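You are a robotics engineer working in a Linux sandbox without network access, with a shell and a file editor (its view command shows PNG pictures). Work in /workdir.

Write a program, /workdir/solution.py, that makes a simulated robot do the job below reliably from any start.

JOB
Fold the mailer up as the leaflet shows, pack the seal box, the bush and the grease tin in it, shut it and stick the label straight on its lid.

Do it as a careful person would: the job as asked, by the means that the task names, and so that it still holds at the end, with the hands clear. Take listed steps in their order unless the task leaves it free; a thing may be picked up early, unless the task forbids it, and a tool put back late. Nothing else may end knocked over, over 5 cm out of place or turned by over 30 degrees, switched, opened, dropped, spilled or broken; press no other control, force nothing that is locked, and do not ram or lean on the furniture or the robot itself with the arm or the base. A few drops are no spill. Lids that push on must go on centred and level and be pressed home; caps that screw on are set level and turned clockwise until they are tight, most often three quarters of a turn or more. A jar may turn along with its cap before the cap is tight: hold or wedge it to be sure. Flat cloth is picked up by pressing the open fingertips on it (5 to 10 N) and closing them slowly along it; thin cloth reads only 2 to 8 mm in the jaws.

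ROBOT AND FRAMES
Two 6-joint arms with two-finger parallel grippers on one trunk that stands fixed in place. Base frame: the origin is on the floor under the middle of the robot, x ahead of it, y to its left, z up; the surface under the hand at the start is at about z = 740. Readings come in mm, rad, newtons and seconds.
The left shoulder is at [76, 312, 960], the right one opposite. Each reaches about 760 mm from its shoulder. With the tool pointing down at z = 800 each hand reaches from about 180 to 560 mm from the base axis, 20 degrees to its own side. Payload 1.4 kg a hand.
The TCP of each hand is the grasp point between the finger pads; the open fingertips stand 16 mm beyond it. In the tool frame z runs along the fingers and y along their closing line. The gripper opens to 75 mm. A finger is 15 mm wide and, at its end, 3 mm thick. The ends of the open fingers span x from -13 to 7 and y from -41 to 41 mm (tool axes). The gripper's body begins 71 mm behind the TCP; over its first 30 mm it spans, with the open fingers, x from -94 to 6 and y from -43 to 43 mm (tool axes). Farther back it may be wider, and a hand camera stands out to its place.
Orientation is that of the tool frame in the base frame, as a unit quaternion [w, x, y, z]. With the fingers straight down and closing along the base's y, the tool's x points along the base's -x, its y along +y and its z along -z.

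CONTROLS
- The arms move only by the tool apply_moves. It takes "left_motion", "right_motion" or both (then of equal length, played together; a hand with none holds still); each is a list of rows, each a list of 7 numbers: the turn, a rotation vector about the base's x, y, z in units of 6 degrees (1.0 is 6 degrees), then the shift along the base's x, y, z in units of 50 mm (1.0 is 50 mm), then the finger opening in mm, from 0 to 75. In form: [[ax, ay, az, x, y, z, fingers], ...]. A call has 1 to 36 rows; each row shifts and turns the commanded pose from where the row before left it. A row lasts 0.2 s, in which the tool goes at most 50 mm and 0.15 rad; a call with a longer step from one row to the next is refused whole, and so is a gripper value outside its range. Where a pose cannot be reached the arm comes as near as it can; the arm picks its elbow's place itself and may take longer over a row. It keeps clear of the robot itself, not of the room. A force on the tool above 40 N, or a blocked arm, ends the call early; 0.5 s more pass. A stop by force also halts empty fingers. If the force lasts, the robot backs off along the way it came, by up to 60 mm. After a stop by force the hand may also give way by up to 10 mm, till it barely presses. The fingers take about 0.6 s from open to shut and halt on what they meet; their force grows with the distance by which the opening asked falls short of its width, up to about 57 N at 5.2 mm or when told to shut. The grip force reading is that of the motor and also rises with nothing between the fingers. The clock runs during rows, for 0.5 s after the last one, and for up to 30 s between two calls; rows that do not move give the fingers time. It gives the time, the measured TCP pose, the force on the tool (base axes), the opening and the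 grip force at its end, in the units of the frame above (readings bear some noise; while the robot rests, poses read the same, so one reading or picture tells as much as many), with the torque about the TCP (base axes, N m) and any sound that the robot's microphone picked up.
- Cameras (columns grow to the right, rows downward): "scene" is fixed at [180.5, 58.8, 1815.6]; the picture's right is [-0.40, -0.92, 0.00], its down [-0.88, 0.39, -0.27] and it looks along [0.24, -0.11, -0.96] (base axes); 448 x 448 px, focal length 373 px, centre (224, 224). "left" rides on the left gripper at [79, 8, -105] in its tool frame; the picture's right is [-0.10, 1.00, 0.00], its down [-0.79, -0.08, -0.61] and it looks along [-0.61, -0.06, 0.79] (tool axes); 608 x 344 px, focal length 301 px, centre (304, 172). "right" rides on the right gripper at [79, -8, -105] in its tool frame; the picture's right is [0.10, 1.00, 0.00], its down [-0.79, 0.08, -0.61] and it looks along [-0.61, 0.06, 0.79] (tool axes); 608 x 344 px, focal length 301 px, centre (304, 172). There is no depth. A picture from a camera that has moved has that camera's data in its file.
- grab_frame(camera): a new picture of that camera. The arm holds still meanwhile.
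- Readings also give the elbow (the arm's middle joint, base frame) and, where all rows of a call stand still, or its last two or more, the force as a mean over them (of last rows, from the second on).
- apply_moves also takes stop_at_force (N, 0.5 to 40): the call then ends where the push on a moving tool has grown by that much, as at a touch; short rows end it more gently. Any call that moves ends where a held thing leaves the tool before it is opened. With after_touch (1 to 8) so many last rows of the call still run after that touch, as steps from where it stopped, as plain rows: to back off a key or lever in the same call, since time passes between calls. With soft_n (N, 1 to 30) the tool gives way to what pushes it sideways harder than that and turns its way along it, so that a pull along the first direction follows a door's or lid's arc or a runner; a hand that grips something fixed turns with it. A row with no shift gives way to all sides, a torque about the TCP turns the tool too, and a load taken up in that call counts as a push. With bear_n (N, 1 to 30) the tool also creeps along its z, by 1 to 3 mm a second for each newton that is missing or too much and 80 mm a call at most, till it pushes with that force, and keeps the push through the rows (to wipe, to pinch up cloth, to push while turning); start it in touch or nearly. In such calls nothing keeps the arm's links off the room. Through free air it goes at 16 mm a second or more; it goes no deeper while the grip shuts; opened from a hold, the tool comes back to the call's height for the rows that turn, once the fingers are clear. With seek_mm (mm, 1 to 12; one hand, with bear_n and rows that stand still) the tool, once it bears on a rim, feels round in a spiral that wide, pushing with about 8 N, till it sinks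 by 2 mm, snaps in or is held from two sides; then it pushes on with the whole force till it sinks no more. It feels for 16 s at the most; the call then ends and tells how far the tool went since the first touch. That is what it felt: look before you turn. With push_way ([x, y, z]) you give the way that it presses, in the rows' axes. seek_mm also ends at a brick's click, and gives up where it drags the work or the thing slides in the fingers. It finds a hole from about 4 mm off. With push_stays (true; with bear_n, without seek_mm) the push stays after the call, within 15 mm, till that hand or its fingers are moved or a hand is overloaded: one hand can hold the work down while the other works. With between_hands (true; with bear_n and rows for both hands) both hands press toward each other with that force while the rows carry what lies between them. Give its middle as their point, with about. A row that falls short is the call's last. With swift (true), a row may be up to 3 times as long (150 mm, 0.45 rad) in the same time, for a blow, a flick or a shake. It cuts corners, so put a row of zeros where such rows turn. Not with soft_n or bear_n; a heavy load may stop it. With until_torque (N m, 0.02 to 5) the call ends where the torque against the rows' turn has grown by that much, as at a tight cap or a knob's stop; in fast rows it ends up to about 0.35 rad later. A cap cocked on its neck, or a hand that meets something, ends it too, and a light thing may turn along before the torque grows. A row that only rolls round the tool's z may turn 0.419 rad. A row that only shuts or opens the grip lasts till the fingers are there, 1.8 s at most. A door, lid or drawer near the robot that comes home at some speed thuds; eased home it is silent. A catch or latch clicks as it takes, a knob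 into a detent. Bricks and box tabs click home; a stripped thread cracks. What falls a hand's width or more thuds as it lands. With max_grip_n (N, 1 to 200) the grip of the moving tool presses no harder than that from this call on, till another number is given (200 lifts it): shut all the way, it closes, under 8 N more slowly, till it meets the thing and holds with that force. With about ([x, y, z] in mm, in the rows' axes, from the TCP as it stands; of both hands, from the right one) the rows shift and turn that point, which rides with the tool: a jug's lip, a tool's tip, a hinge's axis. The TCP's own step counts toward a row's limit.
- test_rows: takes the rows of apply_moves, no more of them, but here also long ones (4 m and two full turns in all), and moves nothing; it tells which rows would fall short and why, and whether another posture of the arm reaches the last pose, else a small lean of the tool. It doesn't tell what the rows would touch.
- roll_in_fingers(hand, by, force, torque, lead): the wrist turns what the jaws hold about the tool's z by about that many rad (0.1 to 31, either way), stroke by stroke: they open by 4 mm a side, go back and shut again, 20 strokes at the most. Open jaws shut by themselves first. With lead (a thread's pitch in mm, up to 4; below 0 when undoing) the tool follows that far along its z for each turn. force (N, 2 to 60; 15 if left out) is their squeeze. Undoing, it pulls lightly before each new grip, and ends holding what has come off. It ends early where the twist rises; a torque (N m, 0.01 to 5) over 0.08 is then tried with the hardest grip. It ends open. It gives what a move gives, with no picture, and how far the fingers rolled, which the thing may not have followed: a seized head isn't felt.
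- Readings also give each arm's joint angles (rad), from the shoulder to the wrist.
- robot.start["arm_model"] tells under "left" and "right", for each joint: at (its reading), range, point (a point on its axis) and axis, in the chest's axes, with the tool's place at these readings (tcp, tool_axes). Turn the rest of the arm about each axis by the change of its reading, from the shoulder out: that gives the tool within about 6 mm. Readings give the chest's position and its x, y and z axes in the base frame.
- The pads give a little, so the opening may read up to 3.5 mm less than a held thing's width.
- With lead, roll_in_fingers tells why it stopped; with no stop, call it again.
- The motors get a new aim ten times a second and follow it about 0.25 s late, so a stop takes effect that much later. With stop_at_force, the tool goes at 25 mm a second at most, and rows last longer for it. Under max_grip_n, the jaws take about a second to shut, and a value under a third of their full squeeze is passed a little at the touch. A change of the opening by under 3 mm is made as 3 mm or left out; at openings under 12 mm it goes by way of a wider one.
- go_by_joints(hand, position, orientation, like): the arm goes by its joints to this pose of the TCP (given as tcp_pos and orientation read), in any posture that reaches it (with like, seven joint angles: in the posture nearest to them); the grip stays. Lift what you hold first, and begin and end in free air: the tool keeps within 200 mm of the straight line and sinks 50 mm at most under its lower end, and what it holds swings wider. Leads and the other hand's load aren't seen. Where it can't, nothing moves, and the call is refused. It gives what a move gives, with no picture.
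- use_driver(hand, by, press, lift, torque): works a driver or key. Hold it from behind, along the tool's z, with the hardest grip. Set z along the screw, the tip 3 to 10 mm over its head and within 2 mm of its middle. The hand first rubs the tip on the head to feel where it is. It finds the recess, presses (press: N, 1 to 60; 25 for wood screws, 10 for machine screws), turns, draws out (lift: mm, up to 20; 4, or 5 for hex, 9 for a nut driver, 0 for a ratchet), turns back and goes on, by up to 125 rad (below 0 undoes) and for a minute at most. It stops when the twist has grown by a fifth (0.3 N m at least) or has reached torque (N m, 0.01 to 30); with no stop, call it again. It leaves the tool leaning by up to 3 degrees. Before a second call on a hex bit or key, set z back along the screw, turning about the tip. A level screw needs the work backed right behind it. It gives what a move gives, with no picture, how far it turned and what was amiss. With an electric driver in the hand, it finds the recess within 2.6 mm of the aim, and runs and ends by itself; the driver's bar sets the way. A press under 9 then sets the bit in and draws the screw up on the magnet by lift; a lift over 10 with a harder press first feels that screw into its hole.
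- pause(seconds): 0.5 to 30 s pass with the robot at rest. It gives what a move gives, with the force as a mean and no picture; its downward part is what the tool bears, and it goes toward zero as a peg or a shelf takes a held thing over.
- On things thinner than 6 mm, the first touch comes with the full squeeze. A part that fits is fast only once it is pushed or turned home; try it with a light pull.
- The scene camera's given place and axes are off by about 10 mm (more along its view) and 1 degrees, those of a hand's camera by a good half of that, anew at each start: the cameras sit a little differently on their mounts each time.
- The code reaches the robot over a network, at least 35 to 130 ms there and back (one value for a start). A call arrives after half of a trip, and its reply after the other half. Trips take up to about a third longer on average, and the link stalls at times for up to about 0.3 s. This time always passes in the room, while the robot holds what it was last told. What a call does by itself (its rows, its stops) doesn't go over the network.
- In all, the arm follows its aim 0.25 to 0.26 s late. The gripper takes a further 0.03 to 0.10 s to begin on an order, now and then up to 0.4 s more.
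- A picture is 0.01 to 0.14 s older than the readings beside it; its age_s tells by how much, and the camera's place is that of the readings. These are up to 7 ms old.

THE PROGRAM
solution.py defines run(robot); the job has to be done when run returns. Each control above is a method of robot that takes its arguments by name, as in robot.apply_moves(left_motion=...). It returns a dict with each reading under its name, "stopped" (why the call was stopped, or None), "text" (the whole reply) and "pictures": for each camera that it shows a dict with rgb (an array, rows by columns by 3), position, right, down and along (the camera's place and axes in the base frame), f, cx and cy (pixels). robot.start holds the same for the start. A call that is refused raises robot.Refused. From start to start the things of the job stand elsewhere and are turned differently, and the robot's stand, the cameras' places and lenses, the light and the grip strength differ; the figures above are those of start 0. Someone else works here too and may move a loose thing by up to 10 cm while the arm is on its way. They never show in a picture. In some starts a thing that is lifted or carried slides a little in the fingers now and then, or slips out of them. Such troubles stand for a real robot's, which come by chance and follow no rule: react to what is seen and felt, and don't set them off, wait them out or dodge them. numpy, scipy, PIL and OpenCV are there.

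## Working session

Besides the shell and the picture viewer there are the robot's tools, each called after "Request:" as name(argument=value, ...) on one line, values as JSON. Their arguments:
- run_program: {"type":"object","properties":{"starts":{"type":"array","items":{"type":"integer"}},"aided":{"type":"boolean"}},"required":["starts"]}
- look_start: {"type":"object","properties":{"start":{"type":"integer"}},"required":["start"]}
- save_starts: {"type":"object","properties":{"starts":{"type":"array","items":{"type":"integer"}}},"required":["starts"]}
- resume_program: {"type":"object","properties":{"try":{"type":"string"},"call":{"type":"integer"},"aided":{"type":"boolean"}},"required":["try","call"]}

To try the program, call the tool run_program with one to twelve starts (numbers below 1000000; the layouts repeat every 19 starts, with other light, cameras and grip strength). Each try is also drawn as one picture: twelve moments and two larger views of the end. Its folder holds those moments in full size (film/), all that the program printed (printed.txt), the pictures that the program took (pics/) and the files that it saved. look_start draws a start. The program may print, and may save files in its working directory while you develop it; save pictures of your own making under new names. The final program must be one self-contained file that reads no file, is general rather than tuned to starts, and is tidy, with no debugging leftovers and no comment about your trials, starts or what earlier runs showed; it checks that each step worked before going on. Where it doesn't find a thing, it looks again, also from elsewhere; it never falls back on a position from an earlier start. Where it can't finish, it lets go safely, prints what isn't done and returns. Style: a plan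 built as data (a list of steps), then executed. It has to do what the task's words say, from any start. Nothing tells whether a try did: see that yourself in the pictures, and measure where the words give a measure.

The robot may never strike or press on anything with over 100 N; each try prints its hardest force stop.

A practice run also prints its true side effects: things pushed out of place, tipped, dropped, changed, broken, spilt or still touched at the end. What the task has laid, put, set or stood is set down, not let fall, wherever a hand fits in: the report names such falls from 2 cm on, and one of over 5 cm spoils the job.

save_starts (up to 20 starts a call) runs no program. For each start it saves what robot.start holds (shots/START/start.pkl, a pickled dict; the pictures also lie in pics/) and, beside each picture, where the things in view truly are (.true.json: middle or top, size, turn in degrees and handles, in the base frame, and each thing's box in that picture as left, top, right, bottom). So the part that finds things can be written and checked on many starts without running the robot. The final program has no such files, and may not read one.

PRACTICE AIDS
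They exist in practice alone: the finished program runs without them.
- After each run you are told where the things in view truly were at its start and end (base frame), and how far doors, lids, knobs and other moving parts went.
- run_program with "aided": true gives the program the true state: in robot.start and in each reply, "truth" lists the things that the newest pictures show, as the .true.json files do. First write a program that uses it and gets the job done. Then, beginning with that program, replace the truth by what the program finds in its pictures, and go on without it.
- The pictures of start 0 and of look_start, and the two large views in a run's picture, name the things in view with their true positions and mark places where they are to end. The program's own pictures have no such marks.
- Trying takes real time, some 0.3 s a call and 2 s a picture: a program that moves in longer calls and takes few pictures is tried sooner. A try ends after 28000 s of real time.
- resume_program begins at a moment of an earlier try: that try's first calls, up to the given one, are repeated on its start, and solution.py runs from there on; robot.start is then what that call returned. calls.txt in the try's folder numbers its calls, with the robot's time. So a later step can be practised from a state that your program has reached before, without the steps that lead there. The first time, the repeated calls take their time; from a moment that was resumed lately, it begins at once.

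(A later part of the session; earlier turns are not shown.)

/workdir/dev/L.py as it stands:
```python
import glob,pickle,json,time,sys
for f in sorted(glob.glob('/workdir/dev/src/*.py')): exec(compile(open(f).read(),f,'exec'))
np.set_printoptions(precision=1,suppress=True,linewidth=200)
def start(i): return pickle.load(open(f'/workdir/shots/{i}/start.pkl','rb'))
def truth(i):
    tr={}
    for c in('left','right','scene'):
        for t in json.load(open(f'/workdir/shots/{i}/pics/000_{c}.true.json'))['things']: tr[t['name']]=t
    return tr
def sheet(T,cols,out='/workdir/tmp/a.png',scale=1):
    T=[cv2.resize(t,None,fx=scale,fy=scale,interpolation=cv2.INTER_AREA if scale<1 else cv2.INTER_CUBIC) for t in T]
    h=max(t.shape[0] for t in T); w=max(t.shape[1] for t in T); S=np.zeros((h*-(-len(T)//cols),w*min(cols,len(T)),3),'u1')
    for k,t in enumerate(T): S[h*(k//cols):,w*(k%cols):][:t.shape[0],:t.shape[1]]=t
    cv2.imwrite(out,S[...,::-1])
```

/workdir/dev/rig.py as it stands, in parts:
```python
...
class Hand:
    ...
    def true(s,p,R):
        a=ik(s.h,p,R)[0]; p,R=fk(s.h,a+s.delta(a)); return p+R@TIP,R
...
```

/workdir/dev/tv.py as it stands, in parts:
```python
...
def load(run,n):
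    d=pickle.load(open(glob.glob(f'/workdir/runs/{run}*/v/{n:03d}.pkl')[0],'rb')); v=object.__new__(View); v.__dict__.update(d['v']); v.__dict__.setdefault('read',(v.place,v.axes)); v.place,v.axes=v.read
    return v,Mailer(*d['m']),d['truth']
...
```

```bash
cd /workdir; cat dev/src/2_see.py
```

```text
# ---------------------------------------------------------------- pictures

def outward(project, points, tangents, normals):
    """Pixel positions of edge points and the unit normals there that point the way of `normals`."""
    pixels = project(points)
    across = unit((project(points + tangents) - pixels)[:, ::-1] * (1, -1))
    return pixels, across * np.sign(((project(points + normals) - pixels) * across).sum(1))[:, None]


def sample(image, pixels, order=1):
    return map_coordinates(image, [pixels[..., 1], pixels[..., 0]], order=order, cval=np.nan, output=float)


def find_edges(image, inside, pixels, normals, reach):
    """Seeks, within `reach` px along each normal, where `image` drops on leaving the mask `inside`.

    Returns the places and the drops as a share of the level within (nan where nothing is seen).
    """
    steps = np.arange(-reach - 3, reach + 3.1, 0.5)
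    probes = pixels[:, None] + normals[:, None] * steps[:, None]
    level = sample(image, probes)
    drop = (level[:, 3:-9] - level[:, 9:-3]) / np.maximum(level[:, 1:-11], 20)
    drop *= sample(inside, probes[:, 1:-11], 0)
    merit = np.minimum(np.nan_to_num(drop), 1) + 0.05 * np.nan_to_num(drop) - 0.35 * np.abs(steps[6:-6]) / reach
    rows, best = np.arange(len(pixels))[:, None], merit.argmax(1)[:, None]
    around = best + 6 + np.arange(-4, 4)
    slope = np.nan_to_num(level[rows, around] - level[rows, around + 1]).clip(0) + 1e-6
    offset = (slope * (steps[around] + 0.25)).sum(1) / slope.sum(1)
    return pixels + normals * offset[:, None], drop[rows, best][:, 0]


class View:
    """A picture, its camera's pose, and what the hands hide in it."""

    def __init__(self, picture, place, axes, hands):
        self.rgb, self.place, self.axes, self.read = picture["rgb"], place, axes, (place, axes)
        self.focal, self.centre = picture["f"], vec(picture["cx"], picture["cy"]) - 0.5
        self.hidden = np.zeros(self.rgb.shape[:2], np.uint8)
        for corners in hands:
            between = (corners[:, None] + (corners - corners[:, None]) * np.linspace(0, 1, 6)[:, None, None, None])
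            ahead = between[(between - place) @ axes[:, 2] > 15]
            if len(ahead) > 2:
                cv2.fillConvexPoly(self.hidden, cv2.convexHull(self.project(ahead).astype(np.int32)), 1)
        self.hidden = cv2.dilate(self.hidden, np.ones((13, 13), np.uint8)) > 0

    def project(self, points, place=None, axes=None):
        local = (points - (self.place if place is None else place)) @ (self.axes if axes is None else axes)
        return local[..., :2] / np.maximum(local[..., 2:], 1) * self.focal + self.centre

    def rays(self, pixels):
        return unit(np.c_[(pixels - self.centre) / self.focal, np.ones(len(pixels))] @ self.axes.T)

    def on_plane(self, pixels, height):
        rays = self.rays(np.asarray(pixels, float).reshape(-1, 2))
        return self.place + rays * ((height - self.place[2]) / np.minimum(rays[:, 2:], -1e-3))

    def blueness(self):
        """How much blue exceeds red, and where the picture has the card's colour (nan if hidden)."""
        red, green, blue = np.moveaxis(self.rgb.astype(np.float32), 2, 0)
        excess = blue - red
        card = (excess > 0.2 * (blue + red) + 4) & (green - red > 0.2 * excess)
        return np.where(self.hidden, np.nan, excess), np.where(self.hidden, np.nan, card)


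# ---------------------------------------------------------------- the mailer

CARD = 2.6
Panel = namedtuple("Panel", "parent hinge out corners")


def mailer_panels():
    """The blank's panels: what each hangs on, a point of its crease, the way out from it, its outline."""
    def both(half):
        return half + [(-u, v) for u, v in half[::-1]]

    def flip(corners, u_sign, v_sign=1):
        return [(u * u_sign, v * v_sign) for u, v in corners][::u_sign * v_sign]

    def strip(u0, half0, u1, half1):
        return [(u0, -half0), (u1, -half1), (u1, half1), (u0, half0)]

    ear = [(87.3, 57), (130, 57.5), (136.6, 61), (136.6, 94.8), (111.7, 109), (87.3, 110.6)]
    wing = [(80, 114.5), (86.8, 116.7), (98.5, 122), (109, 131.3), (119, 143.8), (129.1, 159.8),
            (129.2, 193.8), (80, 211.1)]
    tuck = [(74.8, 218.3), (74.8, 249.4), (72.8, 257.6), (68.5, 264.1), (62.5, 268.7), (54.1, 270.9)]
    panels = {
        "floor": Panel(None, (0, 0), (0, 1), both([(90.8, -54), (90.8, 54)])),
        "front wall": Panel("floor", (0, -54), (0, -1),
                            both([(4, -102), (9, -106), (11, -112.5), (87.3, -112.5), (87.3, -54)])),
        "back wall": Panel("floor", (0, 54), (0, 1), both([(87.3, 54), (87.3, 113)])),
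        "lid": Panel("back wall", (0, 113), (0, 1), both([(80, 113), (80, 218.3)])),
        "tuck flap": Panel("lid", (0, 218.3), (0, 1), both(tuck)),
    }
    for s, side in NAME.items():
        for name, parent, u, corners in (
                ("front ear", "front wall", 87.3, flip(ear, 1, -1)),
                ("back ear", "back wall", 87.3, ear),
                ("lid wing", "lid", 80, wing),
                ("outer wall", "floor", 90.8, strip(90.8, 55.3, 150, 55.3)),
                ("wall top", side + " outer wall", 150, strip(150, 51.3, 156.6, 51)),
                ("inner wall", side + " wall top", 156.6, strip(156.6, 51, 212.4, 48.2))):
            panels[f"{side} {name}"] = Panel(parent, (s * u, 0), (s, 0), flip(corners, s))
    return panels


PANELS = mailer_panels()
RASTER_ORIGIN = vec(220, 120)


def blank_raster():
    """The flat blank at 1 px per mm, each panel filled with its number."""
    raster = np.full((400, 440), -1, np.int16)
    for number, panel in enumerate(PANELS.values()):
        cv2.fillPoly(raster, [np.round(panel.corners + RASTER_ORIGIN).astype(np.int32)], number)
    return raster


def blank_borders():
    """Points along the panels' borders: panel number, place, outward normal, and whether it is a cut."""
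    rows = []
    for number, panel in enumerate(PANELS.values()):
        corners = np.array(panel.corners, float)
        for a, b in zip(corners, np.roll(corners, -1, 0)):
            along = unit(b - a)
            normal = vec(along[1], -along[0])
            for distance in np.arange(2.5, norm(b - a) - 2.4, 3.5):
                point = a + along * distance
                column, line = np.round(point + 1.6 * normal + RASTER_ORIGIN).astype(int)
                rows.append((number, *point, 0, *normal, 0, RASTER[line, column] < 0))
    rows = np.array(rows)
    return rows[:, 0].astype(int), rows[:, 1:4], rows[:, 4:7], rows[:, 7] > 0


RASTER = blank_raster()
BORDER_PANEL, BORDER_POINT, BORDER_NORMAL, BORDER_CUT = blank_borders()


class Mailer:
    """The mailer's place on the table (x, y, turn) and the angle of each crease."""

    def __init__(self, place, folds=None):
        self.place = vec(*place)
        self.folds = dict(folds or dict.fromkeys(PANELS, 0.0))

    def changed(self, shift=0, folds=()):
        return Mailer(self.place + shift, {**self.folds, **dict(folds)})

    @property
    def origin(self):
        return vec(*self.place[:2], TABLE)

    @property
    def axes(self):
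        return rz(self.place[2])

    def frames(self):
        """For each panel, the turn and shift that take its middle sheet from the blank to the room."""
        frames = {None: (self.axes, self.origin + UP * CARD / 2)}
        for name, panel in PANELS.items():
            axes, shift = frames[panel.parent]
            (out_u, out_v), hinge = panel.out, vec(*panel.hinge, 0)
            fold = ry(-out_u * self.folds[name]) if out_u else rx(out_v * self.folds[name])
            frames[name] = axes @ fold, shift + axes @ (hinge - fold @ hinge)
        return (np.array([frames[name][k] for name in PANELS]) for k in (0, 1))

    def points(self, numbers, flat):
        axes, shifts = self.frames()
        return np.einsum("nij,nj->ni", axes[numbers], flat) + shifts[numbers]

    def surface(self, spacing, without=()):
        """Points spread over the panels."""
        lines, columns = np.nonzero(~np.isin(RASTER[::spacing, ::spacing], (-1, *without)))
        flat = np.c_[np.c_[columns, lines] * spacing - RASTER_ORIGIN, np.zeros(len(lines))]
        return self.points(RASTER[lines * spacing, columns * spacing], flat)

    def depth(self, eye, rays):
        """How far each ray goes before it meets a panel."""
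        axes, shifts = self.frames()
        eyes, local = np.einsum("pji,pj->pi", axes, eye - shifts), rays @ axes
        reach = -eyes[:, None, 2] / np.where(np.abs(local[..., 2]) < 1e-6, 1e-6, local[..., 2])
        spot = eyes[:, None, :2] + local[..., :2] * reach[..., None] + RASTER_ORIGIN
        spot = np.round(spot.clip(0, (439, 399))).astype(int)
        met = (RASTER[spot[..., 1], spot[..., 0]] == np.arange(len(PANELS))[:, None]) & (reach > 0)
        return np.where(met, reach, np.inf).min(0)

    def edges(self, view, only=slice(None)):
        """The border points at which this view should show the card's colour end.

        Returns their panels, their places on the blank, their pixels and the outward normals there.
        """
        numbers, flat, cut = BORDER_PANEL[only], BORDER_POINT[only], BORDER_CUT[only]
        axes = next(self.frames())[numbers]
        faces = axes[:, :, 2]
        normals = np.einsum("nij,nj->ni", axes, BORDER_NORMAL[only])
        toward = view.place - self.points(numbers, flat)
        distance, facing = norm(toward), (unit(toward) * faces).sum(1)
        flat = flat + np.outer(np.sign(facing), UP * CARD / 2)
        points = self.points(numbers, flat)
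        pixels, across = outward(view.project, points, np.cross(faces, normals), normals)
        seen = self.depth(view.place, unit(points - normals - view.place)) > distance - 3 - 3 / (abs(facing) + 0.01)
        alone = np.isinf(self.depth(view.place, view.rays(pixels + across * (2 + 3 * view.focal / distance)[:, None])))
        rim = cut & ((unit(toward) * normals).sum(1) * CARD * view.focal / distance > 1.2)
        keep = seen & (alone | rim) & (abs(facing) > 0.15) & (toward @ view.axes[:, 2] < -30)
        return numbers[keep], flat[keep], pixels[keep], across[keep]


def match_edges(mailer, view, colours, reach, only=slice(None)):
    """Pairs the mailer's borders with edges in a view; also tells how many were looked for."""
    numbers, flat, pixels, across = mailer.edges(view, only)
    found, drop = find_edges(*colours, pixels, across, reach)
    good = np.nan_to_num(drop) > 0.55
    return (numbers[good], flat[good], found[good], across[good]), int(np.isfinite(drop).sum())


def support(mailer, views, colours, reach=3, only=slice(None)):
    """How many border points show an edge where they should, and how many could."""
    matches = [match_edges(mailer, view, colour, reach, only) for view, colour in zip(views, colours)]
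    return sum(len(match[0]) for match, _ in matches), sum(count for _, count in matches)


def search_place(mailer, views, colours, span, without=()):
    """The place within `span` (x, y, turn) at which most of the mailer lies on the card's colour."""
    body = (mailer.surface(12, without) - mailer.origin) @ mailer.axes
    maps = [np.pad(np.nan_to_num(3 * card - 2), 1) for _, card in colours]
    place = mailer.place
    for scale in (1, 0.2):
        dx, dy, turns = (np.linspace(-s, s, n) * scale for s, n in zip(span, (21, 21, 13)))
        shifts, scores = block(dx + place[0], dy + place[1], (TABLE,)), 0
        points = np.array([body @ rz(place[2] + turn).T + shifts[:, None] for turn in turns], np.float32)
        for view, merit in zip(views, maps):
            spot = (view.project(points) + 1.5).clip(0, np.array(merit.shape[::-1]) - 1).astype(int)
            scores = scores + merit[spot[..., 1], spot[..., 0]].sum(-1)
        turn, shift = np.unravel_index(np.argmax(scores), scores.shape)
        place = vec(*shifts[shift, :2], place[2] + turns[turn])
    return Mailer(place, mailer.folds)


def refine(mailer, views, colours, creases, reaches, only=slice(None), give=0.2):
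    """Fits the mailer's place, these creases and small errors of the cameras to the edges in the views.

    `give` is the weight, in px per mm, that keeps the place where it was. The views take their new poses.
    """
    count = 3 + len(creases)
    weights = np.r_[np.full(3, give), np.full(len(creases), 0.3), np.tile((1, 1, 1, 4, 4, 4), len(views))]

    def changed(x):
        folds = ((name, mailer.folds[name] + d) for name, d in zip(creases, x[3:]))
        return mailer.changed(x[:3], folds), [(view.read[0] + d[:3], rotation(d[3:]) @ view.read[1])
                                              for view, d in zip(views, x[count:].reshape(-1, 6))]

    x = np.concatenate([np.zeros(count)] + [np.r_[view.place - view.read[0], turn_of(view.axes @ view.read[1].T)]
                                            for view in views])
    fitted = mailer
    for reach in reaches:
        matches = [match_edges(fitted, view, colour, reach, only)[0] for view, colour in zip(views, colours)]
        scale = max(reach / 4, 0.8)

        def misfit(x):
            trial, poses = changed(x)
            gaps = np.concatenate([((view.project(trial.points(numbers, flat), *pose) - found) * across).sum(1)
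                                   for view, pose, (numbers, flat, found, across) in zip(views, poses, matches)])
            return np.r_[np.sign(gaps) * np.sqrt(np.log1p((gaps / scale) ** 2)) * min(scale, 1), x * weights]

        x = least_squares(misfit, x, max_nfev=8).x
        fitted, poses = changed(x)
        for view, pose in zip(views, poses):
            view.place, view.axes = pose
    return fitted


def carried_by(*creases):
    """The numbers of the panels that turn with these creases."""
    family = list(creases)
    for name, panel in PANELS.items():
        family += [name] * (panel.parent in family)
    return [list(PANELS).index(name) for name in family]


def scan_crease(mailer, views, colours, crease, low, high, only):
    """Tries a crease over its range and keeps the angle that the edges bear out best."""
    trials = [mailer.changed(folds={crease: angle}) for angle in np.arange(low, high + 1, 2.0)]
    counts = np.array([support(trial, views, colours, 2, only) for trial in trials])
    return trials[np.argmax(np.convolve(counts @ (1, -0.35), (0.4, 1, 0.4), "same"))]


def track(mailer, views, ranges, span):
    """The mailer as the views show it, and the share of its edges that they bear out."""
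    colours = [view.blueness() for view in views]
    mailer = mailer.changed(folds={name: np.clip(mailer.folds[name], *limits) for name, limits in ranges.items()})
    unsure = carried_by(*ranges)
    mailer = search_place(mailer, views, colours, span, unsure)
    mailer = refine(mailer, views, colours, [], (8, 4), ~np.isin(BORDER_PANEL, unsure))
    names = list(ranges)
    for k, name in enumerate(names):
        later = [other for other in names[k + 1:] if carried_by(other)[0] in carried_by(name)]
        only = np.isin(BORDER_PANEL, carried_by(name)) & ~np.isin(BORDER_PANEL, carried_by(*later))
        mailer = scan_crease(mailer, views, colours, name, *ranges[name], only)
    mailer = refine(mailer, views, colours, list(PANELS)[1:], (6, 4, 3))
    found, sought = support(mailer, views, colours, 2)
    return mailer, found / max(sought, 100)


def locate_camera(mailer, view):
    """The camera's pose from the blank's outline, with a weight matrix for it; None if it won't fit."""
    colours, place, axes, x = view.blueness(), view.place, view.axes, np.zeros(6)
    for reach in (36, 24, 14, 8, 4, 3):
        (numbers, flat, found, across), count = match_edges(mailer, view, colours, reach)
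        if len(found) < 40:
            return None
        points = mailer.points(numbers, flat)

        def misfit(x):
            pixels = view.project(points, place + x[:3], rotation(x[3:] / 3.5) @ axes)
            return np.r_[((pixels - found) * across).sum(1), x * reach / 150]

        fit = least_squares(misfit, x, loss="cauchy", f_scale=reach / 5)
        x = fit.x
        view.place, view.axes = place + x[:3], rotation(x[3:] / 3.5) @ axes
    if np.median(np.abs(fit.fun[:-6])) > 0.45 or len(found) < 0.7 * count:
        return None
    spread = np.linalg.inv(fit.jac.T @ fit.jac) * 0.3 ** 2 + np.eye(6) * 0.6 ** 2
    return np.linalg.cholesky(np.linalg.inv(spread)).T


def locate_fingers(arm, views):
    """Points on the open fingertips' outline (tool axes), their pixels and the outline's normals."""
    tint = np.mean([np.abs(view.rgb[..., 2].astype(float) - view.rgb[..., 0]) for view in views], 0)
    grey = np.median(tint[:110]) - tint
    inside = (grey > 0.5 * np.median(grey[230:270, 150:190])).astype(float)
    corners = np.array([(7, 7, -5), (7, 3, 16), (7, 0, 16), (-7, 0, 16), (-19, 0, 0)]) + (0, arm.width / 2, 0)
    rows = [(mirror * (a + (b - a) * k), mirror * unit(b - a), mirror * vec(*normal))
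            for mirror in (vec(1, 1, 1), vec(1, -1, 1))
            for a, b, normal, shares in zip(corners, corners[1:], [(0, 1, 0), (0, 0, 1), (0, -1, 0), (0, -1, 0)],
                                            [np.linspace(0.1, 0.85, 6), (0.4, 0.5, 0.6), (0.3, 0.5, 0.7), (0.3, 0.6)])
            for k in shares]
    points, tangents, normals = map(np.array, zip(*rows))
    x = np.zeros(6)

    def project(points, x):
        return views[0].project(points, *arm.mount(np.r_[np.zeros(12), x * ERROR_SPREAD[12:]]))

    for reach in (28, 20, 12, 6, 3, 3):
        pixels, across = outward(lambda p: project(p, x), points, tangents, normals)
        found, drop = find_edges(grey, inside, pixels, across, reach)
        good = np.nan_to_num(drop) > 0.35
        x = least_squares(lambda x: np.r_[((project(points, x) - found) * across).sum(1)[good], x * 0.5],
                          x, loss="soft_l1", f_scale=reach / 4).x
    return points[good], found[good], across[good]
```

```bash
cd /workdir; cat dev/harness.py; cat dev/x3.py; cat dev/mk.sh dev/last.sh; cat dev/dp.py; cat dev/fake.py
```

```text
# ---- dev harness
import os,sys,pickle,time
np.set_printoptions(precision=1,suppress=True,linewidth=200)
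DRY='fake.py' in sys.argv[0]
LOG=open('log.txt','a') if os.path.exists('.link') else sys.stdout
def say(*a): print(*a,file=LOG,flush=True)
def short(n): return ''.join(w[0] for w in n.split())
class Spy:
    def __init__(s,robot,n=0): s.robot=robot; s.n=n; s.start=robot.start; s.Refused=robot.Refused; s.truth={}; s.last=robot.start
    def recent(s): return {k:t for k,t in s.truth.items() if s.n-t['n']<3}
    def __getattr__(s,k):
        def f(**kw):
            r=getattr(s.robot,k)(**kw); s.n+=1
            s.fresh={t['name']:dict(t,n=s.n) for t in r.get('truth') or []}; s.truth.update(s.fresh)
            if k!='grab_frame': s.last=r
            ex=[l for l in r.get('text','').split('\n') if l and not l.startswith(('left_','right_','t:','chest','left joints allow','right joints allow'))]
            if ex and k!='grab_frame': say('  !!',s.n,str(ex)[:230])
            return r
        return f
_view,_scene=Cell.view,Cell.scene_view
def keep(cell,v,tag):
    if os.path.exists('.link'):
        os.makedirs('v',exist_ok=True); n=cell.robot.n
        pickle.dump(dict(v=v.__dict__,m=(cell.mailer.place,cell.mailer.folds),truth=cell.robot.fresh),open(f'v/{n:03d}.pkl','wb')); cv2.imwrite(f'v/{n:03d}_{tag}.png',v.rgb[...,::-1])
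    return v
Cell.view=lambda c,s:keep(c,_view(c,s),NAME[s]); Cell.scene_view=lambda c:keep(c,_scene(c),'scene')
def freeze(o):
    if isinstance(o,Way): return ('Way',tuple(o))
    if type(o).__name__ in('Arm','Mailer','Table','View','Thing'): return ('obj',type(o).__name__,freeze(o.__dict__))
    if isinstance(o,dict): return {k:freeze(v) for k,v in o.items()}
    if isinstance(o,(list,tuple)): return ('seq',[freeze(v) for v in o])
    return o
def thaw(o):
    if isinstance(o,tuple):
        if o[0]=='Way': return Way(*o[1])
        if o[0]=='seq': return [thaw(v) for v in o[1]]
        x=object.__new__(globals()[o[1]]); x.__dict__.update(thaw(o[2])); return x
    return {k:thaw(v) for k,v in o.items()} if isinstance(o,dict) else o
def save(cell,tag=''):
    os.makedirs('st',exist_ok=True); cell.heard=''; pickle.dump(freeze({k:v for k,v in cell.__dict__.items() if k!='robot'}),open(f'st/{cell.robot.n}.pkl','wb')); cell.__dict__.pop('dev',0)
    say(f'== call {cell.robot.n} t={cell.robot.last["t"]:.0f}',tag)
def resume(robot,run,n,st='*'):
    import glob
    c=object.__new__(Cell); c.__dict__.update(thaw(pickle.load(open(glob.glob(f'/workdir/runs/{run:03d}_start{st}/st/{n}.pkl')[0],'rb')))); c.robot=Spy(robot,n); c.__dict__.pop('dev',0)
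    if DRY: robot.adopt(c)
    return c
def now(cell,*names):
    T=cell.robot.fresh; return {short(k[7:]):round(t['now']) for k,t in T.items() if 'now' in t and (k[7:] in names if names else abs(t['now'])>1.5)}
def show(cell,side,tag=''):
    a=cell.arms[side]; M=cell.mailer.axes.T; t,R=a.pose()
    say('  ',cell.robot.n,tag,a.name[0],'at',(M@(a.goal.tip-cell.mailer.origin)).round().astype(int),'err',M@(t-a.goal.tip),'F',M@a.force,'cmd',M@a.goal.load[:3],'w',round(a.width),now(cell))
def compare(cell):
    m=cell.robot.truth.get('mailer')
    if m: say('  ',cell.robot.n,'pose',cell.mailer.place,'-truth',cell.mailer.place-(*m['centre'][:2],m['yaw']),{short(k):(round(a),round(cell.robot.recent().get('mailer '+k,{}).get('now',-99))) for k,a in cell.mailer.folds.items() if abs(a)>3 or abs(cell.robot.recent().get('mailer '+k,{}).get('now',0))>3})

_look=Cell.look
def sync(cell):
    if DRY: return
    cell.scene_view(); T=cell.robot.fresh; m=T['mailer']; p=vec(*m['centre'][:2],m['yaw'])
    if not hasattr(cell,'off'): cell.off=cell.mailer.place-p
    cell.mailer=Mailer(p+cell.off,{k:T.get('mailer '+k,{}).get('now',a) for k,a in cell.mailer.folds.items()})
    say('  ',cell.robot.n,'at',p,'tilt',m['tilt'],now(cell))
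def truth_look(cell,ranges=None,span=None):
    cell.home()
    if DRY: cell.mailer=cell.mailer.changed(folds={k:(a+b)/2 for k,(a,b) in (ranges or {}).items()}); return cell.mailer.folds
    for s in NAME: cell.view(s)
    sync(cell); return cell.mailer.folds
def stepwise(cell,side,ways,n,tag=''):
    for k in range(0,len(ways),n): _move(cell,{side:ways[k:k+n]}); show(cell,side,tag)
_move=Cell.move
TRACE=[0]; SNAP=[0]
def traced(cell,paths,*a,**k):
    if DRY: return _move(cell,paths,*a,**k)
    if TRACE[0] and len(paths)==1 and len(list(paths.values())[0])>8:
        (s,w),=paths.items(); return stepwise(cell,s,w,TRACE[0])
    _move(cell,paths,*a,**k)
    if TRACE[0]:
        for s in paths:
            if cell.arms[s].goal.load.any():
                show(cell,s)
                if SNAP[0]: cell.view(s)
Cell.move=traced

_aim=Cell.aim
def loud_aim(cell,side,*a):
    if DRY: return cell.side(side)
    f=_aim(cell,side,*a); say('   aim',NAME[side][0],cell.mailer.axes.T@(f.origin-cell.mailer.origin),turn_of(f.turn@cell.side(side).turn.T)[2].round(1)); return f
Cell.aim=loud_aim

def both_look(cell,ranges=None,span=(30,30,10)):
    if DRY: return truth_look(cell,ranges)
    f=_look(cell,ranges,span); cell.scene_view(); compare(cell); return f

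def guard(f):
    def run(robot):
        try: f(robot)
        except Exception:
            if DRY: raise
            import traceback; say(*traceback.format_exc().split('\n')[-4:])
    return run
Cell.look=both_look
def rng(a,b,d): return (d,d) if DRY else (a,b)
@guard
def run(robot):
    c=resume(robot,45,301,5); TRACE[0]=0
    c.mailer.folds.update({'front wall':75,'back wall':80,'left front ear':79,'right wall top':33,'right inner wall':67,'lid':0}); c.look(); TRACE[0]=99; SNAP[0]=0
    latch_side(c,RIGHT); say(repr([l for l in c.heard.split('\n') if 'sound' in l or 'click' in l]))
    c.look({'front wall':rng(50,95,85),'back wall':rng(50,95,85),'right outer wall':rng(30,100,90),'right wall top':rng(0,100,90),'right inner wall':rng(0,100,90)}); save(c,'rolled')
#!/bin/bash
cd /workdir; cat dev/src/*.py ${1:+dev/harness.py} "$@" > solution.py; python3 -m py_compile solution.py
#!/bin/bash
cd /workdir; R=$(ls -d runs/* | tail -1); echo $R $(date +%T); cat $R/log.txt | cut -c1-260 | sed -e 's/  */ /g' -e "s/'//g; s/, llw: 1[01]//; s/llw: 1[01], //" | tail -n ${N:-200}; ls $R/v/*.png >/dev/null 2>&1 && python3 dev/sheet.py -c ${1:-4} -s ${2:-0.6} -r $(ls $R/v/*.png | tail -n ${3:-16})
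"""path search over attitudes: stations = [(label, point_fn(A) or point, folds)]"""
exec(open('/workdir/dev/rc.py').read())
from multiprocessing import Pool
def score2(point,A,grip,finger,P,places,near=12,extra=()):
    tip=vec(*point)-A[:,1]*finger*grip/2; L=(P-tip)@A; far=norm(P-point); d=[]
    for n,E in zip(PN,eqs(grip)):
        x=(L@E[:,:3].T+E[:,3]).max(1)-1.3; x=np.where((x<0)&(far>near+4),x-30,x)
        d.append(((x+np.maximum(0,(50-far)*.35))[far>near].min()*(1.5 if n[2:]=='t' else 1),n))
    H=np.concatenate(hand_parts(grip))@A.T+tip; d.append((H[norm(H-tip)>60][:,2].min()-3,'T')); mm=9
    for X,Y in places:
        m=Mailer((X,Y,-90)); w=Side(m,RIGHT).way(tip,A,grip); q=ARM[1].joints_for(w.tip,w.axes); mm=min(mm,joint_margin(q)); W=hand_points(w); d.append((np.maximum(W[:,0]-150,np.maximum(W[:,2]-893,840-W[:,2])).min(),'slab'))
    _,_,J,D=ARM[1].chain(q); J=(J-m.origin)@m.axes; o=D[4]@m.axes
    d.append((min((seg(P,J[4],J[4]+58*o)-33).min(),(seg(P,J[3],J[4])-36).min(),(seg(P,J[2],J[3])-36).min()),'link'))
    return min(d),mm
def _job(k):
    lab,pt,folds=ST[k]; P=np.concatenate([cloud(f) for f in (folds if isinstance(folds,list) else [folds])]+EXTRA); out=[]
    for g in GRID:
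        A=attitude(*g)
        if A[2,2]>-.45 or (OK and not OK(lab,A)): out.append((-99,'x',0)); continue
        (c,w),m=score2(pt(A) if callable(pt) else pt,A,GRIP,FING,P,PLC); out.append((c if m>.1 else -99,w,m))
    return out
def plan(st,grip=0,finger=0,heads=range(-135,46,15),leans=range(-10,51,10),tilts=range(-50,51,10),cap=20,w=.0025,places=((410,20),(390,-30)),ok=None):
    global ST,GRID,GRIP,FING,PLC,OK; ST,GRIP,FING,PLC,OK=st,grip,finger,places,ok; GRID=list(product(heads,leans,tilts))
    with Pool(4) as p: S=p.map(_job,range(len(st)))
    Q=Rotation.from_matrix([attitude(*g) for g in GRID]).as_quat(); D=(2*np.degrees(np.arccos(np.clip(abs(Q@Q.T),0,1))))**2*w
    cost=[np.array([max(0,cap-c)**2/20+8*max(0,.35-m) for c,_,m in s]) for s in S]; acc=cost[0]; back=[]
    for c in cost[1:]: T=acc[:,None]+D; back.append(T.argmin(0)); acc=T.min(0)+c
    k=acc.argmin(); path=[k]
    for b in back[::-1]: k=b[k]; path.append(k)
    for (lab,*_),s,k in zip(st,S,path[::-1]): print(lab,GRID[k],round(s[k][0]),s[k][1],round(s[k][2],2),end=' | ')
    print()
def spot(folds,panel,u,v): return Side(Mailer((0,0,0)).changed(folds=folds),RIGHT).spot(panel,u,v)

EXTRA=[]
def holder(u,v,head,lean,grip,z=None,tilt=0,grow=6):
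    w=Side(Mailer((0,0,0)),LEFT).way((u,v,z or 7),attitude(head,lean,tilt),grip); out=[]
    for p in hand_parts(grip):
        p=p+unit(p-p.mean(0))*grow; out+=[(p[:,None]+(p-p[:,None])*k).reshape(-1,3) for k in np.linspace(0,.5,5)]
    return np.unique((np.concatenate(out)@w.axes.T+w.tip-UP*TABLE).round(),axis=0)
"""dry run of solution.py against an ideal robot: reach, row limits, clearances"""
import sys,json
exec(compile(open('/workdir/solution.py').read(),'solution.py','exec'))
from scipy.spatial.transform import Rotation as Rot
class Refused(Exception): pass
class Fake:
    Refused=Refused
    def __init__(s,i):
        s.start=pickle.load(open(f'/workdir/shots/{i}/start.pkl','rb')); s.tr={}
        for c in('left','right','scene'):
            for t in json.load(open(f'/workdir/shots/{i}/pics/000_{c}.true.json'))['things']: s.tr[t['name']]=t
        s.k={g:Arm(g,s.start) for g in NAME}; s.p={g:a.sent for g,a in s.k.items()}; s.w={g:75 for g in NAME}; s.t=0
    def adopt(s,c): s.p={g:a.sent for g,a in c.arms.items()}
    def rep(s):
        r=dict(s.start); r['text']=''; r['truth']=[]; r['stopped']=None; r['t']=s.t
        for g,(p,R) in s.p.items():
            a=s.k[g].inverse(p,R); h=NAME[g]; r[h+'_tcp_pos']=p; r[h+'_joint angles']=[g*a[0],a[1],0,a[2]+np.pi/2,a[3],np.pi/2-g*a[4],g*a[5]]; r[h+'_gripper_width']=s.w[g]
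        return r
    def apply_moves(s,**k):
        for g,h in NAME.items():
            for r in k.get(h+'_motion',[]):
                r=np.array(r); assert norm(r[3:6])<=1 and norm(r[:3])*6<=8.59 and 0<=r[6]<=75,r
                s.p[g]=(s.p[g][0]+r[3:6]*50,rotation(r[:3]*6)@s.p[g][1]); s.w[g]=r[6]
        s.t+=.5+.2*max(len(v) for n,v in k.items() if 'motion' in n); return s.rep()
    def pause(s,**k): return s.rep()
    def grab_frame(s,camera): return dict(pictures=s.start['pictures'],truth=[])
os.makedirs('/tmp/fake',exist_ok=True); os.chdir('/tmp/fake')
if os.path.exists('/workdir/dev/dry.py'): exec(open('/workdir/dev/dry.py').read())
for i in (eval(sys.argv[1]) if not sys.argv[1].isdigit() else [int(sys.argv[1])]):
    FAKE=Fake(i); print('--',i); run(FAKE)
print('dry ok')
```

```bash
cd /workdir; cat runs/046_start5/log.txt | cut -c1-250 | sed -e 's/  */ /g' -e "s/'//g" ; ls runs/046_start5 runs/046_start5/film; ls runs/045_start5/st; sed -n '1,200p' runs/045_start5/log.txt | cut -c1-220 | sed -e 's/  */ /g' -e "s/'//g" | tail -30
```

```text
 305 pose [420.3 -21.8 -96.4] -truth [-5.7 -1.8 0.6] {fw: (71, -99), bw: (83, -99), l: (-3, -99), tf: (-3, 0), rfe: (88, 88), rbe: (89, 90), row: (48, 50), rwt: (31, 33), riw: (73, 67), lfe: (76, 79), lbe: (99, 98), llw: (9
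 aim l [-0.8 2.2 -2.6] 0.1
 308 l at [-77 2 50] err [ 1.5 -3.1 -1.3] F [-0.9 -0.1 11.4] cmd [ 0. 0. -9.] w 26 {lbe: 100, lfe: 80, llw: 11, bw: 89, fw: 88, rfe: 88}
 310 r at [106 -3 65] err [ 3.2 -2.1 -4.3] F [ 1.5 -0.8 0.7] cmd [-0.1 -0. -1. ] w 67 {rwt: 39, riw: 78, lbe: 100, lfe: 80, row: 61, rfe: 88, llw: 11, bw: 89}
 311 r at [79 -5 48] err [1.9 2.4 7.5] F [ 3.1 -1.9 4.1] cmd [ 0.2 -0. -0.4] w 62 {riw: 82, rwt: 35, row: 74, lbe: 100, lfe: 80, rfe: 125, llw: 11, fw: 91}
 312 r at [78 -5 46] err [0.8 3. 8.6] F [ 0.6 -2.5 6.2] cmd [ 0.7 -0. -1.2] w 58 {riw: 83, rwt: 35, row: 74, lbe: 100, lfe: 80, rfe: 127, llw: 11, fw: 92}
 313 r at [78 -5 46] err [1.1 2.8 7.9] F [ 0.9 -1.6 7.8] cmd [ 1.4 -0. -2.3] w 58 {riw: 83, rwt: 35, row: 75, lbe: 100, lfe: 80, rfe: 128, llw: 11, fw: 92}
 314 r at [78 -5 46] err [1.8 3.1 7.5] F [ 0.3 -3.4 10.5] cmd [ 2.1 -0. -3.3] w 58 {riw: 83, rwt: 35, row: 75, lbe: 100, lfe: 80, rfe: 128, llw: 11, fw: 92}
 315 r at [78 -5 46] err [1.8 3.1 7.5] F [-0.4 -1.8 9.6] cmd [ 2.1 -0. -3.4] w 58 {riw: 83, rwt: 35, row: 75, lbe: 100, lfe: 80, rfe: 128, llw: 11, fw: 92}
 316 r at [78 -5 46] err [1.8 3.1 7.4] F [-0.4 -1.7 8.2] cmd [ 2.1 -0. -3.4] w 58 {riw: 83, rwt: 35, row: 75, lbe: 100, lfe: 80, rfe: 128, llw: 11, fw: 92}
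 318 r at [86 -6 25] err [-15.5 15.9 29.9] F [ 2.2 -3.9 13.7] cmd [0. 0. 0.] w 36 {riw: 111, rwt: 5, row: 82, lbe: 110, lfe: 90, rfe: 125, llw: 11, bw: 90}
 319 r at [86 -6 25] err [-15.5 15.9 29.9] F [ 2.2 -3.9 13.7] cmd [0. 0. 0.] w 36 {riw: 111, rwt: 5, row: 82, lbe: 110, lfe: 90, rfe: 125, rbe: 90, llw: 11}
[]
 325 pose [420.1 -10.4 -98.2] -truth [-5.9 -2.4 -0.2] {fw: (87, 75), bw: (82, -99), tf: (-4, 0), rfe: (89, 96), rbe: (89, -99), rlw: (-4, 0), row: (48, 50), rwt: (81, 17), riw: (63, 67), lfe: (73, 92), lbe: (100, 98), llw: (
== call 325 t=618 rolled
runs/046_start5:
calls.txt
film
film.png
log.txt
pics
printed.txt
solution.py
st
v

runs/046_start5/film:
00_454s.png
01_479s.png
02_506s.png
03_506s.png
04_535s.png
05_564s.png
06_573s.png
07_576s.png
08_611s.png
09_611s.png
10_620s.png
11_620s.png
255.pkl
269.pkl
279.pkl
301.pkl
 aim l [-2.7 -0.5 -1.8] -0.2
pinch False
 269 pose [413. -19.8 -94.5] -truth [-8. 0.2 0.5] {fw: (65, -99), bw: (61, -99), rfe: (95, 94), rbe: (93, -99), riw: (5, 6), lfe: (98, 98), lbe: (98, 98), llw: (11, 11)}
== call 269 t=517 pinched
 aim l [-0.2 -0.1 -1.7] -0.3
 272 l at [-81 2 59] err [ 2.6 8.5 -1.2] F [-0.2 -0.3 12.1] cmd [ 0. 0. -10.] w 75 {lbe: 100, lfe: 104, llw: 11, bw: 60, fw: 75, rbe: 93}
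 !! 273 [the left forearm leant on something, up to 8 N]
 273 l at [-81 0 44] err [ -2. -4.1 -11.9] F [ 1.1 -0.6 3.4] cmd [ 0. 0. -10.] w 21 {lfe: 77, lbe: 100, llw: 11, fw: 75, bw: 91, rfe: 94}
 !! 274 [the left forearm leant on something, up to 8 N]
 274 l at [-81 0 44] err [ -1.9 -4.6 -12. ] F [ 0.9 -1. 3.8] cmd [ 0. 0. -10.] w 21 {lfe: 77, lbe: 100, llw: 11, fw: 75, bw: 91, rfe: 94}
 !! 275 [the left forearm leant on something, up to 7 N]
 279 pose [419.7 -18.9 -96.3] -truth [-6.3 1.1 0.7] {fw: (71, -99), bw: (82, -99), rfe: (93, 94), rbe: (93, 93), riw: (8, 6), lfe: (96, 78), lbe: (98, 98), llw: (10, 11), liw: (3, -99)}
== call 279 t=536 raised
 280 l at [-38 3 6] err [-3.6 -6.3 -7.1] F [-0.7 -1.5 25. ] cmd [ 0. 0. -18.] w 26 {lbe: 98, lfe: 79, fw: 75, bw: 80, llw: 11, rfe: 94, rbe: 93}
 281 r at [210 -5 3] err [ 4.7 1.8 -2.6] F [ 3.9 -1.1 3. ] cmd [ 0. 0. -1.5] w 0 {riw: 6, lbe: 98, lfe: 79, fw: 75, bw: 80}
 282 r at [200 -4 31] err [ 3.8 2. -0.3] F [1.6 0.2 0.8] cmd [-0.5 0. 0.9] w 0 {riw: 17, lbe: 98, lfe: 79, rwt: 9, fw: 75, bw: 80, row: 6}
 283 r at [184 -3 56] err [1.9 2.2 1.3] F [ 1.9 0.5 -0.6] cmd [-1. 0. 1.] w 0 {riw: 20, lbe: 98, lfe: 79, rwt: 12, fw: 75, bw: 80, row: 20, rfe: 94}
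 284 r at [163 -3 79] err [-0.2 2.1 1.5] F [1.2 1.8 0.3] cmd [-1.4 0. 0.8] w 0 {riw: 18, lbe: 98, rwt: 10, lfe: 79, fw: 75, bw: 80, row: 39, rfe: 94}
 285 r at [138 -4 93] err [0. 2.6 2.1] F [ 1.4 0.4 -0.1] cmd [-1.5 -0. 0.3] w 0 {riw: 16, lbe: 98, rwt: 9, lfe: 79, fw: 75, bw: 80, row: 55, rfe: 94}
 286 r at [114 -5 99] err [-0.8 2.5 0.8] F [-0.1 -1.2 -0.2] cmd [-1.5 0. -0.2] w 0 {riw: 14, rwt: 7, lbe: 98, lfe: 79, fw: 75, bw: 80, row: 71, rfe: 94}
 287 r at [90 -5 98] err [-0.6 -0.6 -0.5] F [ 0.8 -0. 0.6] cmd [-1.4 -0. -0.7] w 6 {riw: 13, rwt: 6, lbe: 98, lfe: 79, fw: 75, bw: 80, row: 88, rfe: 94}
 288 r at [75 -3 89] err [-0.4 -1.6 0.1] F [ 2. -2.3 2. ] cmd [-1.1 0. -1. ] w 25 {riw: 22, rwt: 19, lbe: 98, lfe: 79, row: 93, fw: 75, rfe: 102, bw: 80, rbe: 109}
 289 r at [75 -2 80] err [-2.9 -1.5 1.5] F [-0.8 1. 1.9] cmd [-0.8 -0. -1.4] w 44 {riw: 23, rwt: 34, lbe: 98, lfe: 79, row: 94, rfe: 103, fw: 74, bw: 80, rbe: 114}
 290 r at [79 -3 71] err [-4.3 -1.3 0.8] F [ 0.4 -1.3 0.9] cmd [-0.4 -0. -1.6] w 62 {rwt: 49, riw: 23, row: 93, lbe: 98, rfe: 101, lfe: 79, rbe: 106, fw: 74, bw: 80}
 291 r at [81 -4 62] err [-2.5 -1.4 -1.8] F [ 0.1 -1.8 2. ] cmd [ 0.1 0. -1.8] w 70 {rwt: 68, riw: 24, row: 89, rfe: 97, lbe: 98, rbe: 99, lfe: 79, fw: 74, bw: 80}
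 292 r at [80 -5 50] err [-1.1 -1. -0.6] F [ 0.1 -1.3 3.1] cmd [ 0.6 0. -1.5] w 66 {rwt: 63, riw: 48, row: 90, rfe: 96, rbe: 99, lbe: 98, lfe: 79, fw: 74, bw: 80}
 293 r at [78 -5 44] err [ 1.1 -1.1 -0. ] F [ 0.3 -0.9 3. ] cmd [ 1. -0. -1.4] w 54 {rwt: 56, riw: 68, row: 88, rfe: 90, rbe: 96, lbe: 98, lfe: 79, fw: 74, bw: 80}
[]
 301 pose [421.1 -21.1 -96.1] -truth [-4.9 -1.1 0.9] {fw: (70, -99), bw: (83, -99), l: (-3, -99), rfe: (91, 88), rbe: (91, 90), row: (49, 50), rwt: (91, 33), riw: (11, 67), lfe: (94, 79), lbe: (98,
== call 301 t=571 rolled
```

```bash
cd /workdir; python3 - <<'E'
import json
for c in ('scene',):
    for t in json.load(open('shots/5/pics/000_%s.true.json'%c))['things']:
        print({k:v for k,v in t.items() if k not in('box',)})
E
cat dev/rc.py; cat dev/dry.py
```

```text
{'name': 'mailer', 'centre': [440.0, -51.0, 741.0], 'size': [181.0, 108.0, 3.0], 'yaw': -91.0, 'tilt': 0, 'foot_top_z': [740.0, 743.0]}
{'name': 'seal box', 'centre': [476.0, 268.0, 748.0], 'size': [70.0, 46.0, 17.0], 'yaw': -32.0, 'tilt': 0, 'foot_top_z': [740.0, 757.0]}
{'name': 'mailer inside', 'top': [444.0, -51.0, 743.0], 'size': [137.0, 81.0], 'yaw': -91.0}
{'name': 'bush', 'centre': [608.0, 206.0, 749.0], 'size': [34.0, 34.0, 18.0], 'yaw': 171.0, 'tilt': 0, 'foot_top_z': [740.0, 758.0]}
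{'name': 'grease tin', 'centre': [608.0, 294.0, 749.0], 'size': [47.0, 47.0, 18.0], 'yaw': -75.0, 'tilt': 0, 'foot_top_z': [740.0, 758.0]}
{'name': 'label', 'centre': [626.0, -426.0, 815.0], 'size': [70.0, 90.0, 0.0], 'yaw': -94.0, 'tilt': 0, 'foot_top_z': [814.0, 816.0]}
{'name': 'mailer front wall', 'centre': [357.0, -50.0, 741.0], 'moves': 'turns', 'axis': [0.01, 1.0, 0.0], 'pivot': [386.0, -50.0, 741.0], 'now': 0.0, 'shut_open': [90.0, 0.0]}
{'name': 'mailer right front ear', 'centre': [357.0, -161.0, 741.0], 'handles': [[360.0, -179.0, 741.0]], 'moves': 'turns', 'axis': [-1.0, 0.01, 0.0], 'pivot': [355.0, -137.0, 741.0], 'now': -0.0, 'shut_open': [90.0, 0.0]}
{'name': 'mailer left front ear', 'centre': [359.0, 61.0, 741.0], 'handles': [[363.0, 80.0, 741.0]], 'moves': 'turns', 'axis': [1.0, -0.01, 0.0], 'pivot': [357.0, 38.0, 741.0], 'now': -0.0, 'shut_open': [90.0, 0.0]}
{'name': 'mailer right outer wall', 'centre': [439.0, -171.0, 741.0], 'moves': 'turns', 'axis': [-1.0, 0.01, 0.0], 'pivot': [439.0, -141.0, 741.0], 'now': -0.0, 'shut_open': [90.0, 0.0]}
{'name': 'mailer right wall top', 'centre': [438.0, -204.0, 741.0], 'moves': 'turns', 'axis': [-1.0, 0.01, 0.0], 'pivot': [438.0, -200.0, 741.0], 'now': 0.0, 'shut_open': [90.0, 0.0]}
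{'name': 'mailer left outer wall', 'centre': [441.0, 70.0, 741.0], 'moves': 'turns', 'axis': [1.0, -0.01, 0.0], 'pivot': [441.0, 40.0, 741.0], 'now': -0.0, 'shut_open': [90.0, 0.0]}
{'name': 'mailer right inner wall', 'centre': [438.0, -236.0, 741.0], 'handles': [[438.0, -257.0, 741.0]], 'moves': 'turns', 'axis': [-1.0, 0.01, 0.0], 'pivot': [438.0, -207.0, 741.0], 'now': 0.0, 'shut_open': [90.0, 0.0]}
{'name': 'mailer left wall top', 'centre': [442.0, 103.0, 741.0], 'moves': 'turns', 'axis': [1.0, -0.01, 0.0], 'pivot': [442.0, 99.0, 741.0], 'now': 0.0, 'shut_open': [90.0, 0.0]}
{'name': 'mailer back wall', 'centre': [524.0, -51.0, 741.0], 'moves': 'turns', 'axis': [-0.01, -1.0, 0.0], 'pivot': [494.0, -51.0, 741.0], 'now': -0.0, 'shut_open': [90.0, 0.0]}
{'name': 'mailer right back ear', 'centre': [521.0, -163.0, 741.0], 'handles': [[517.0, -181.0, 741.0]], 'moves': 'turns', 'axis': [-1.0, 0.01, 0.0], 'pivot': [523.0, -139.0, 741.0], 'now': 0.0, 'shut_open': [90.0, 0.0]}
exec(open('/workdir/dev/L.py').read())
S0=start(5); ARM={s:Arm(s,S0) for s in NAME}
def marg(point,axes,X=380,Y=0,side=RIGHT,grip=0,finger=0):
    w=Side(Mailer((X,Y,-90)),side).way(point,axes,grip,finger); q=ARM[side].joints_for(w.tip,w.axes); m=np.minimum(q-JOINT_RANGE[:,0],JOINT_RANGE[:,1]-q); P=hand_points(w)
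    return f'{m.min():.2f}/{m.argmin()}'+('S' if np.maximum(P[:,0]-150,np.maximum(P[:,2]-893,840-P[:,2])).min()<15 else '')
from scipy.spatial import ConvexHull
def short(n): return ''.join(w[0] for w in n.split())
PN=['f+t','f+r','f-t','f-r','body','wrist','cam']
def clear(point,axes,grip=0,finger=0,folds={},lim=8,side=RIGHT):
    m=Mailer((380,0,-90)).changed(folds=folds); w=Side(m,side).way(point,axes,grip,finger); P=m.surface(3); lab=RASTER[::3,::3][RASTER[::3,::3]>=0]; out=[]
    for n,part in zip(PN,hand_parts(grip)):
        part=part@w.axes.T+w.tip; E=ConvexHull(part).equations; d=(P@E[:,:3].T+E[:,3]).max(1)-1.3
        for k in set(lab[d<lim]): out.append(f'{n}:{short(list(PANELS)[k])} {d[lab==k].min():.0f}')
        if part[:,2].min()-TABLE<lim: out.append(f'{n}:T {part[:,2].min()-TABLE:.0f}')
    return ', '.join(out)
_EQ={}
def eqs(g):
    if g not in _EQ: _EQ[g]=[np.unique(ConvexHull(p).equations.round(4),axis=0) for p in hand_parts(g)]
    return _EQ[g]
def seg(P,a,b):
    t=np.clip((P-a)@(b-a)/((b-a)@(b-a)),0,1); return norm(P-a-t[:,None]*(b-a))
PL=((400,30),(380,-30),(380,60))
def score(point,A,grip,finger,P,near=14,places=PL):
    """clearance (mm, by part) of everything but the finger's end, least joint margin, low extent in u"""
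    tip=vec(*point)-A[:,1]*finger*grip/2; L=(P-tip)@A; far=norm(P-point); d=[]
    for n,E in zip(PN,eqs(grip)):
        x=(L@E[:,:3].T+E[:,3]).max(1)-1.3
        d.append(((x+np.maximum(0,(45-far)*.25))[far>near].min()*(2 if n[0]=='f' else 1),n))
    H=np.concatenate(hand_parts(grip))@A.T+tip; d.append((H[np.r_[norm(H-tip)>60]][:,2].min()-3,'T')); mm=9
    for X,Y in places:
        m=Mailer((X,Y,-90)); w=Side(m,RIGHT).way(tip,A,grip); q=ARM[1].joints_for(w.tip,w.axes); mm=min(mm,joint_margin(q)); W=hand_points(w); d.append((np.maximum(W[:,0]-150,np.maximum(W[:,2]-893,840-W[:,2])).min(),'slab'))
    _,_,J,D=ARM[1].chain(q); J=(J-m.origin)@m.axes; o=D[4]@m.axes
    d.append((min((seg(P,J[4],J[4]+50*o)-35).min(),(seg(P,J[3],J[4])-36).min(),(seg(P,J[2],J[3])-36).min()),'link'))
    return min(d),mm,H[H[:,2]<85][:,0].max(initial=0)
def cloud(folds):
    m=Mailer((0,0,0)).changed(folds=folds); return m.surface(4)-UP*TABLE
def best(point,grip,finger,folds,heads=range(-150,61,15),leans=range(-20,46,10),tilts=range(-50,51,10),n=6,cap=16,ok=None):
    P=cloud(folds); R=[]
    for h,l,t in product(heads,leans,tilts):
        A=attitude(h,l,t)
        if A[2,2]>-.5 or (ok and not ok(A)): continue
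        (c,w),m,u=score(point,A,grip,finger,P)
        if m>.12: R.append((min(c,cap)+10*min(m,.5)+10*-A[2,2],(h,l,t),round(c),w,round(m,2),round(u)))
    return [r[1:] for r in sorted(R,reverse=True)[:n]]
def at(folds,panel,u,v,h=0):
    m=Mailer((0,0,0)).changed(folds=folds); return m.points([list(PANELS).index(panel)],vec(u,v,h)[None])[0]-UP*TABLE
def search_place(m,*a):
    t=FAKE.tr['mailer']; return Mailer((*t['centre'][:2],t['yaw']))
def locate_camera(m,v): return np.eye(6)
def locate_fingers(a,v): return np.zeros((0,3)),np.zeros((0,2)),np.zeros((0,2))
from scipy.spatial import ConvexHull
def _inside(parts,P,m=0):
    d=np.full(len(P),1e9)
    for part in parts:
        E=ConvexHull(part).equations; d=np.minimum(d,(P@E[:,:3].T+E[:,3]).max(1))
    return d
def _dense(parts): return np.concatenate([(p[:,None]+(p-p[:,None])*k).reshape(-1,3) for p in parts for k in(0,.25,.5)])
def tube(a,b,r):
    d=unit(b-a); x=unit(np.cross(d,(.3,.5,.8))); y=np.cross(d,x); return np.array([e+r*(x*cosd(k)+y*sind(k)) for e in(a,b) for k in range(0,360,60)])
def links(arm,q):
    _,R,P,D=arm.chain(q); o=D[4]*np.sign(D[4]@(P[4]-P[2])+1e-9) if 0 else D[4]
    return [tube(P[4]-30*o,P[4]+88*o,32),tube(P[3],P[4],36),tube(P[2]+(P[3]-P[2])*.2,P[3],36)]
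_mv=_move
def _move(cell,paths,by_joints=False,*a,**k):
    import inspect
    who=[f for f in inspect.stack() if f.function not in('_move','traced','<module>')][:2]; who='/'.join(f'{f.function}:{f.lineno}' for f in who)
    S={s:cell.arms[s].sample(w,by_joints) for s,w in paths.items()}; n=max(map(len,S.values())); surf=cell.mailer.surface(6); lab=RASTER[::6,::6][RASTER[::6,::6]>=0]; names=list(PANELS); out={}
    def note(k,v,lim,i):
        if v<lim and v<out.get(k,(1e9,))[0]: out[k]=(round(float(v),2 if 'joint' in k else None),f'{i+1}/{n}')
    for i in range(n):
        H={}
        for s,a_ in cell.arms.items():
            q,g,_=S[s][min(i,len(S[s])-1)] if s in S else (a_.aim,a_.goal.grip,0); t,R=a_.pose(q); H[s]=[p@R.T+t for p in hand_parts(g)]+links(a_,q)
            if s not in S: continue
            h=NAME[s][0]; m=np.minimum(q-JOINT_RANGE[:,0],JOINT_RANGE[:,1]-q); note(f'{h} joint{m.argmin()}',m.min(),.06,i); P=_dense(H[s])
            note(h+' table',P[:,2].min()-TABLE,-1.5,i); note(h+' slab',np.maximum(P[:,0]-150,np.maximum(P[:,2]-893,840-P[:,2])).min(),12,i)
            for tag,parts,lim in(('finger',H[s][:4],-1),('body',H[s][4:],6)):
                d=_inside(parts,surf); note(f'{h} {tag} {short(names[lab[d.argmin()]])}',d.min(),lim,i)
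        PN=['f+t','f+r','f-t','f-r','body','wrist','cam','motor','link','fore']
        d=[(_inside([p],_dense(H[-g])).min(),NAME[g][0]+PN[k]) for g in NAME for k,p in enumerate(H[g])]; note('hands '+min(d)[1],min(d)[0],15,i)
    if out: print('  ',who,out)
    _mv(cell,paths,by_joints,*a,**k)
```

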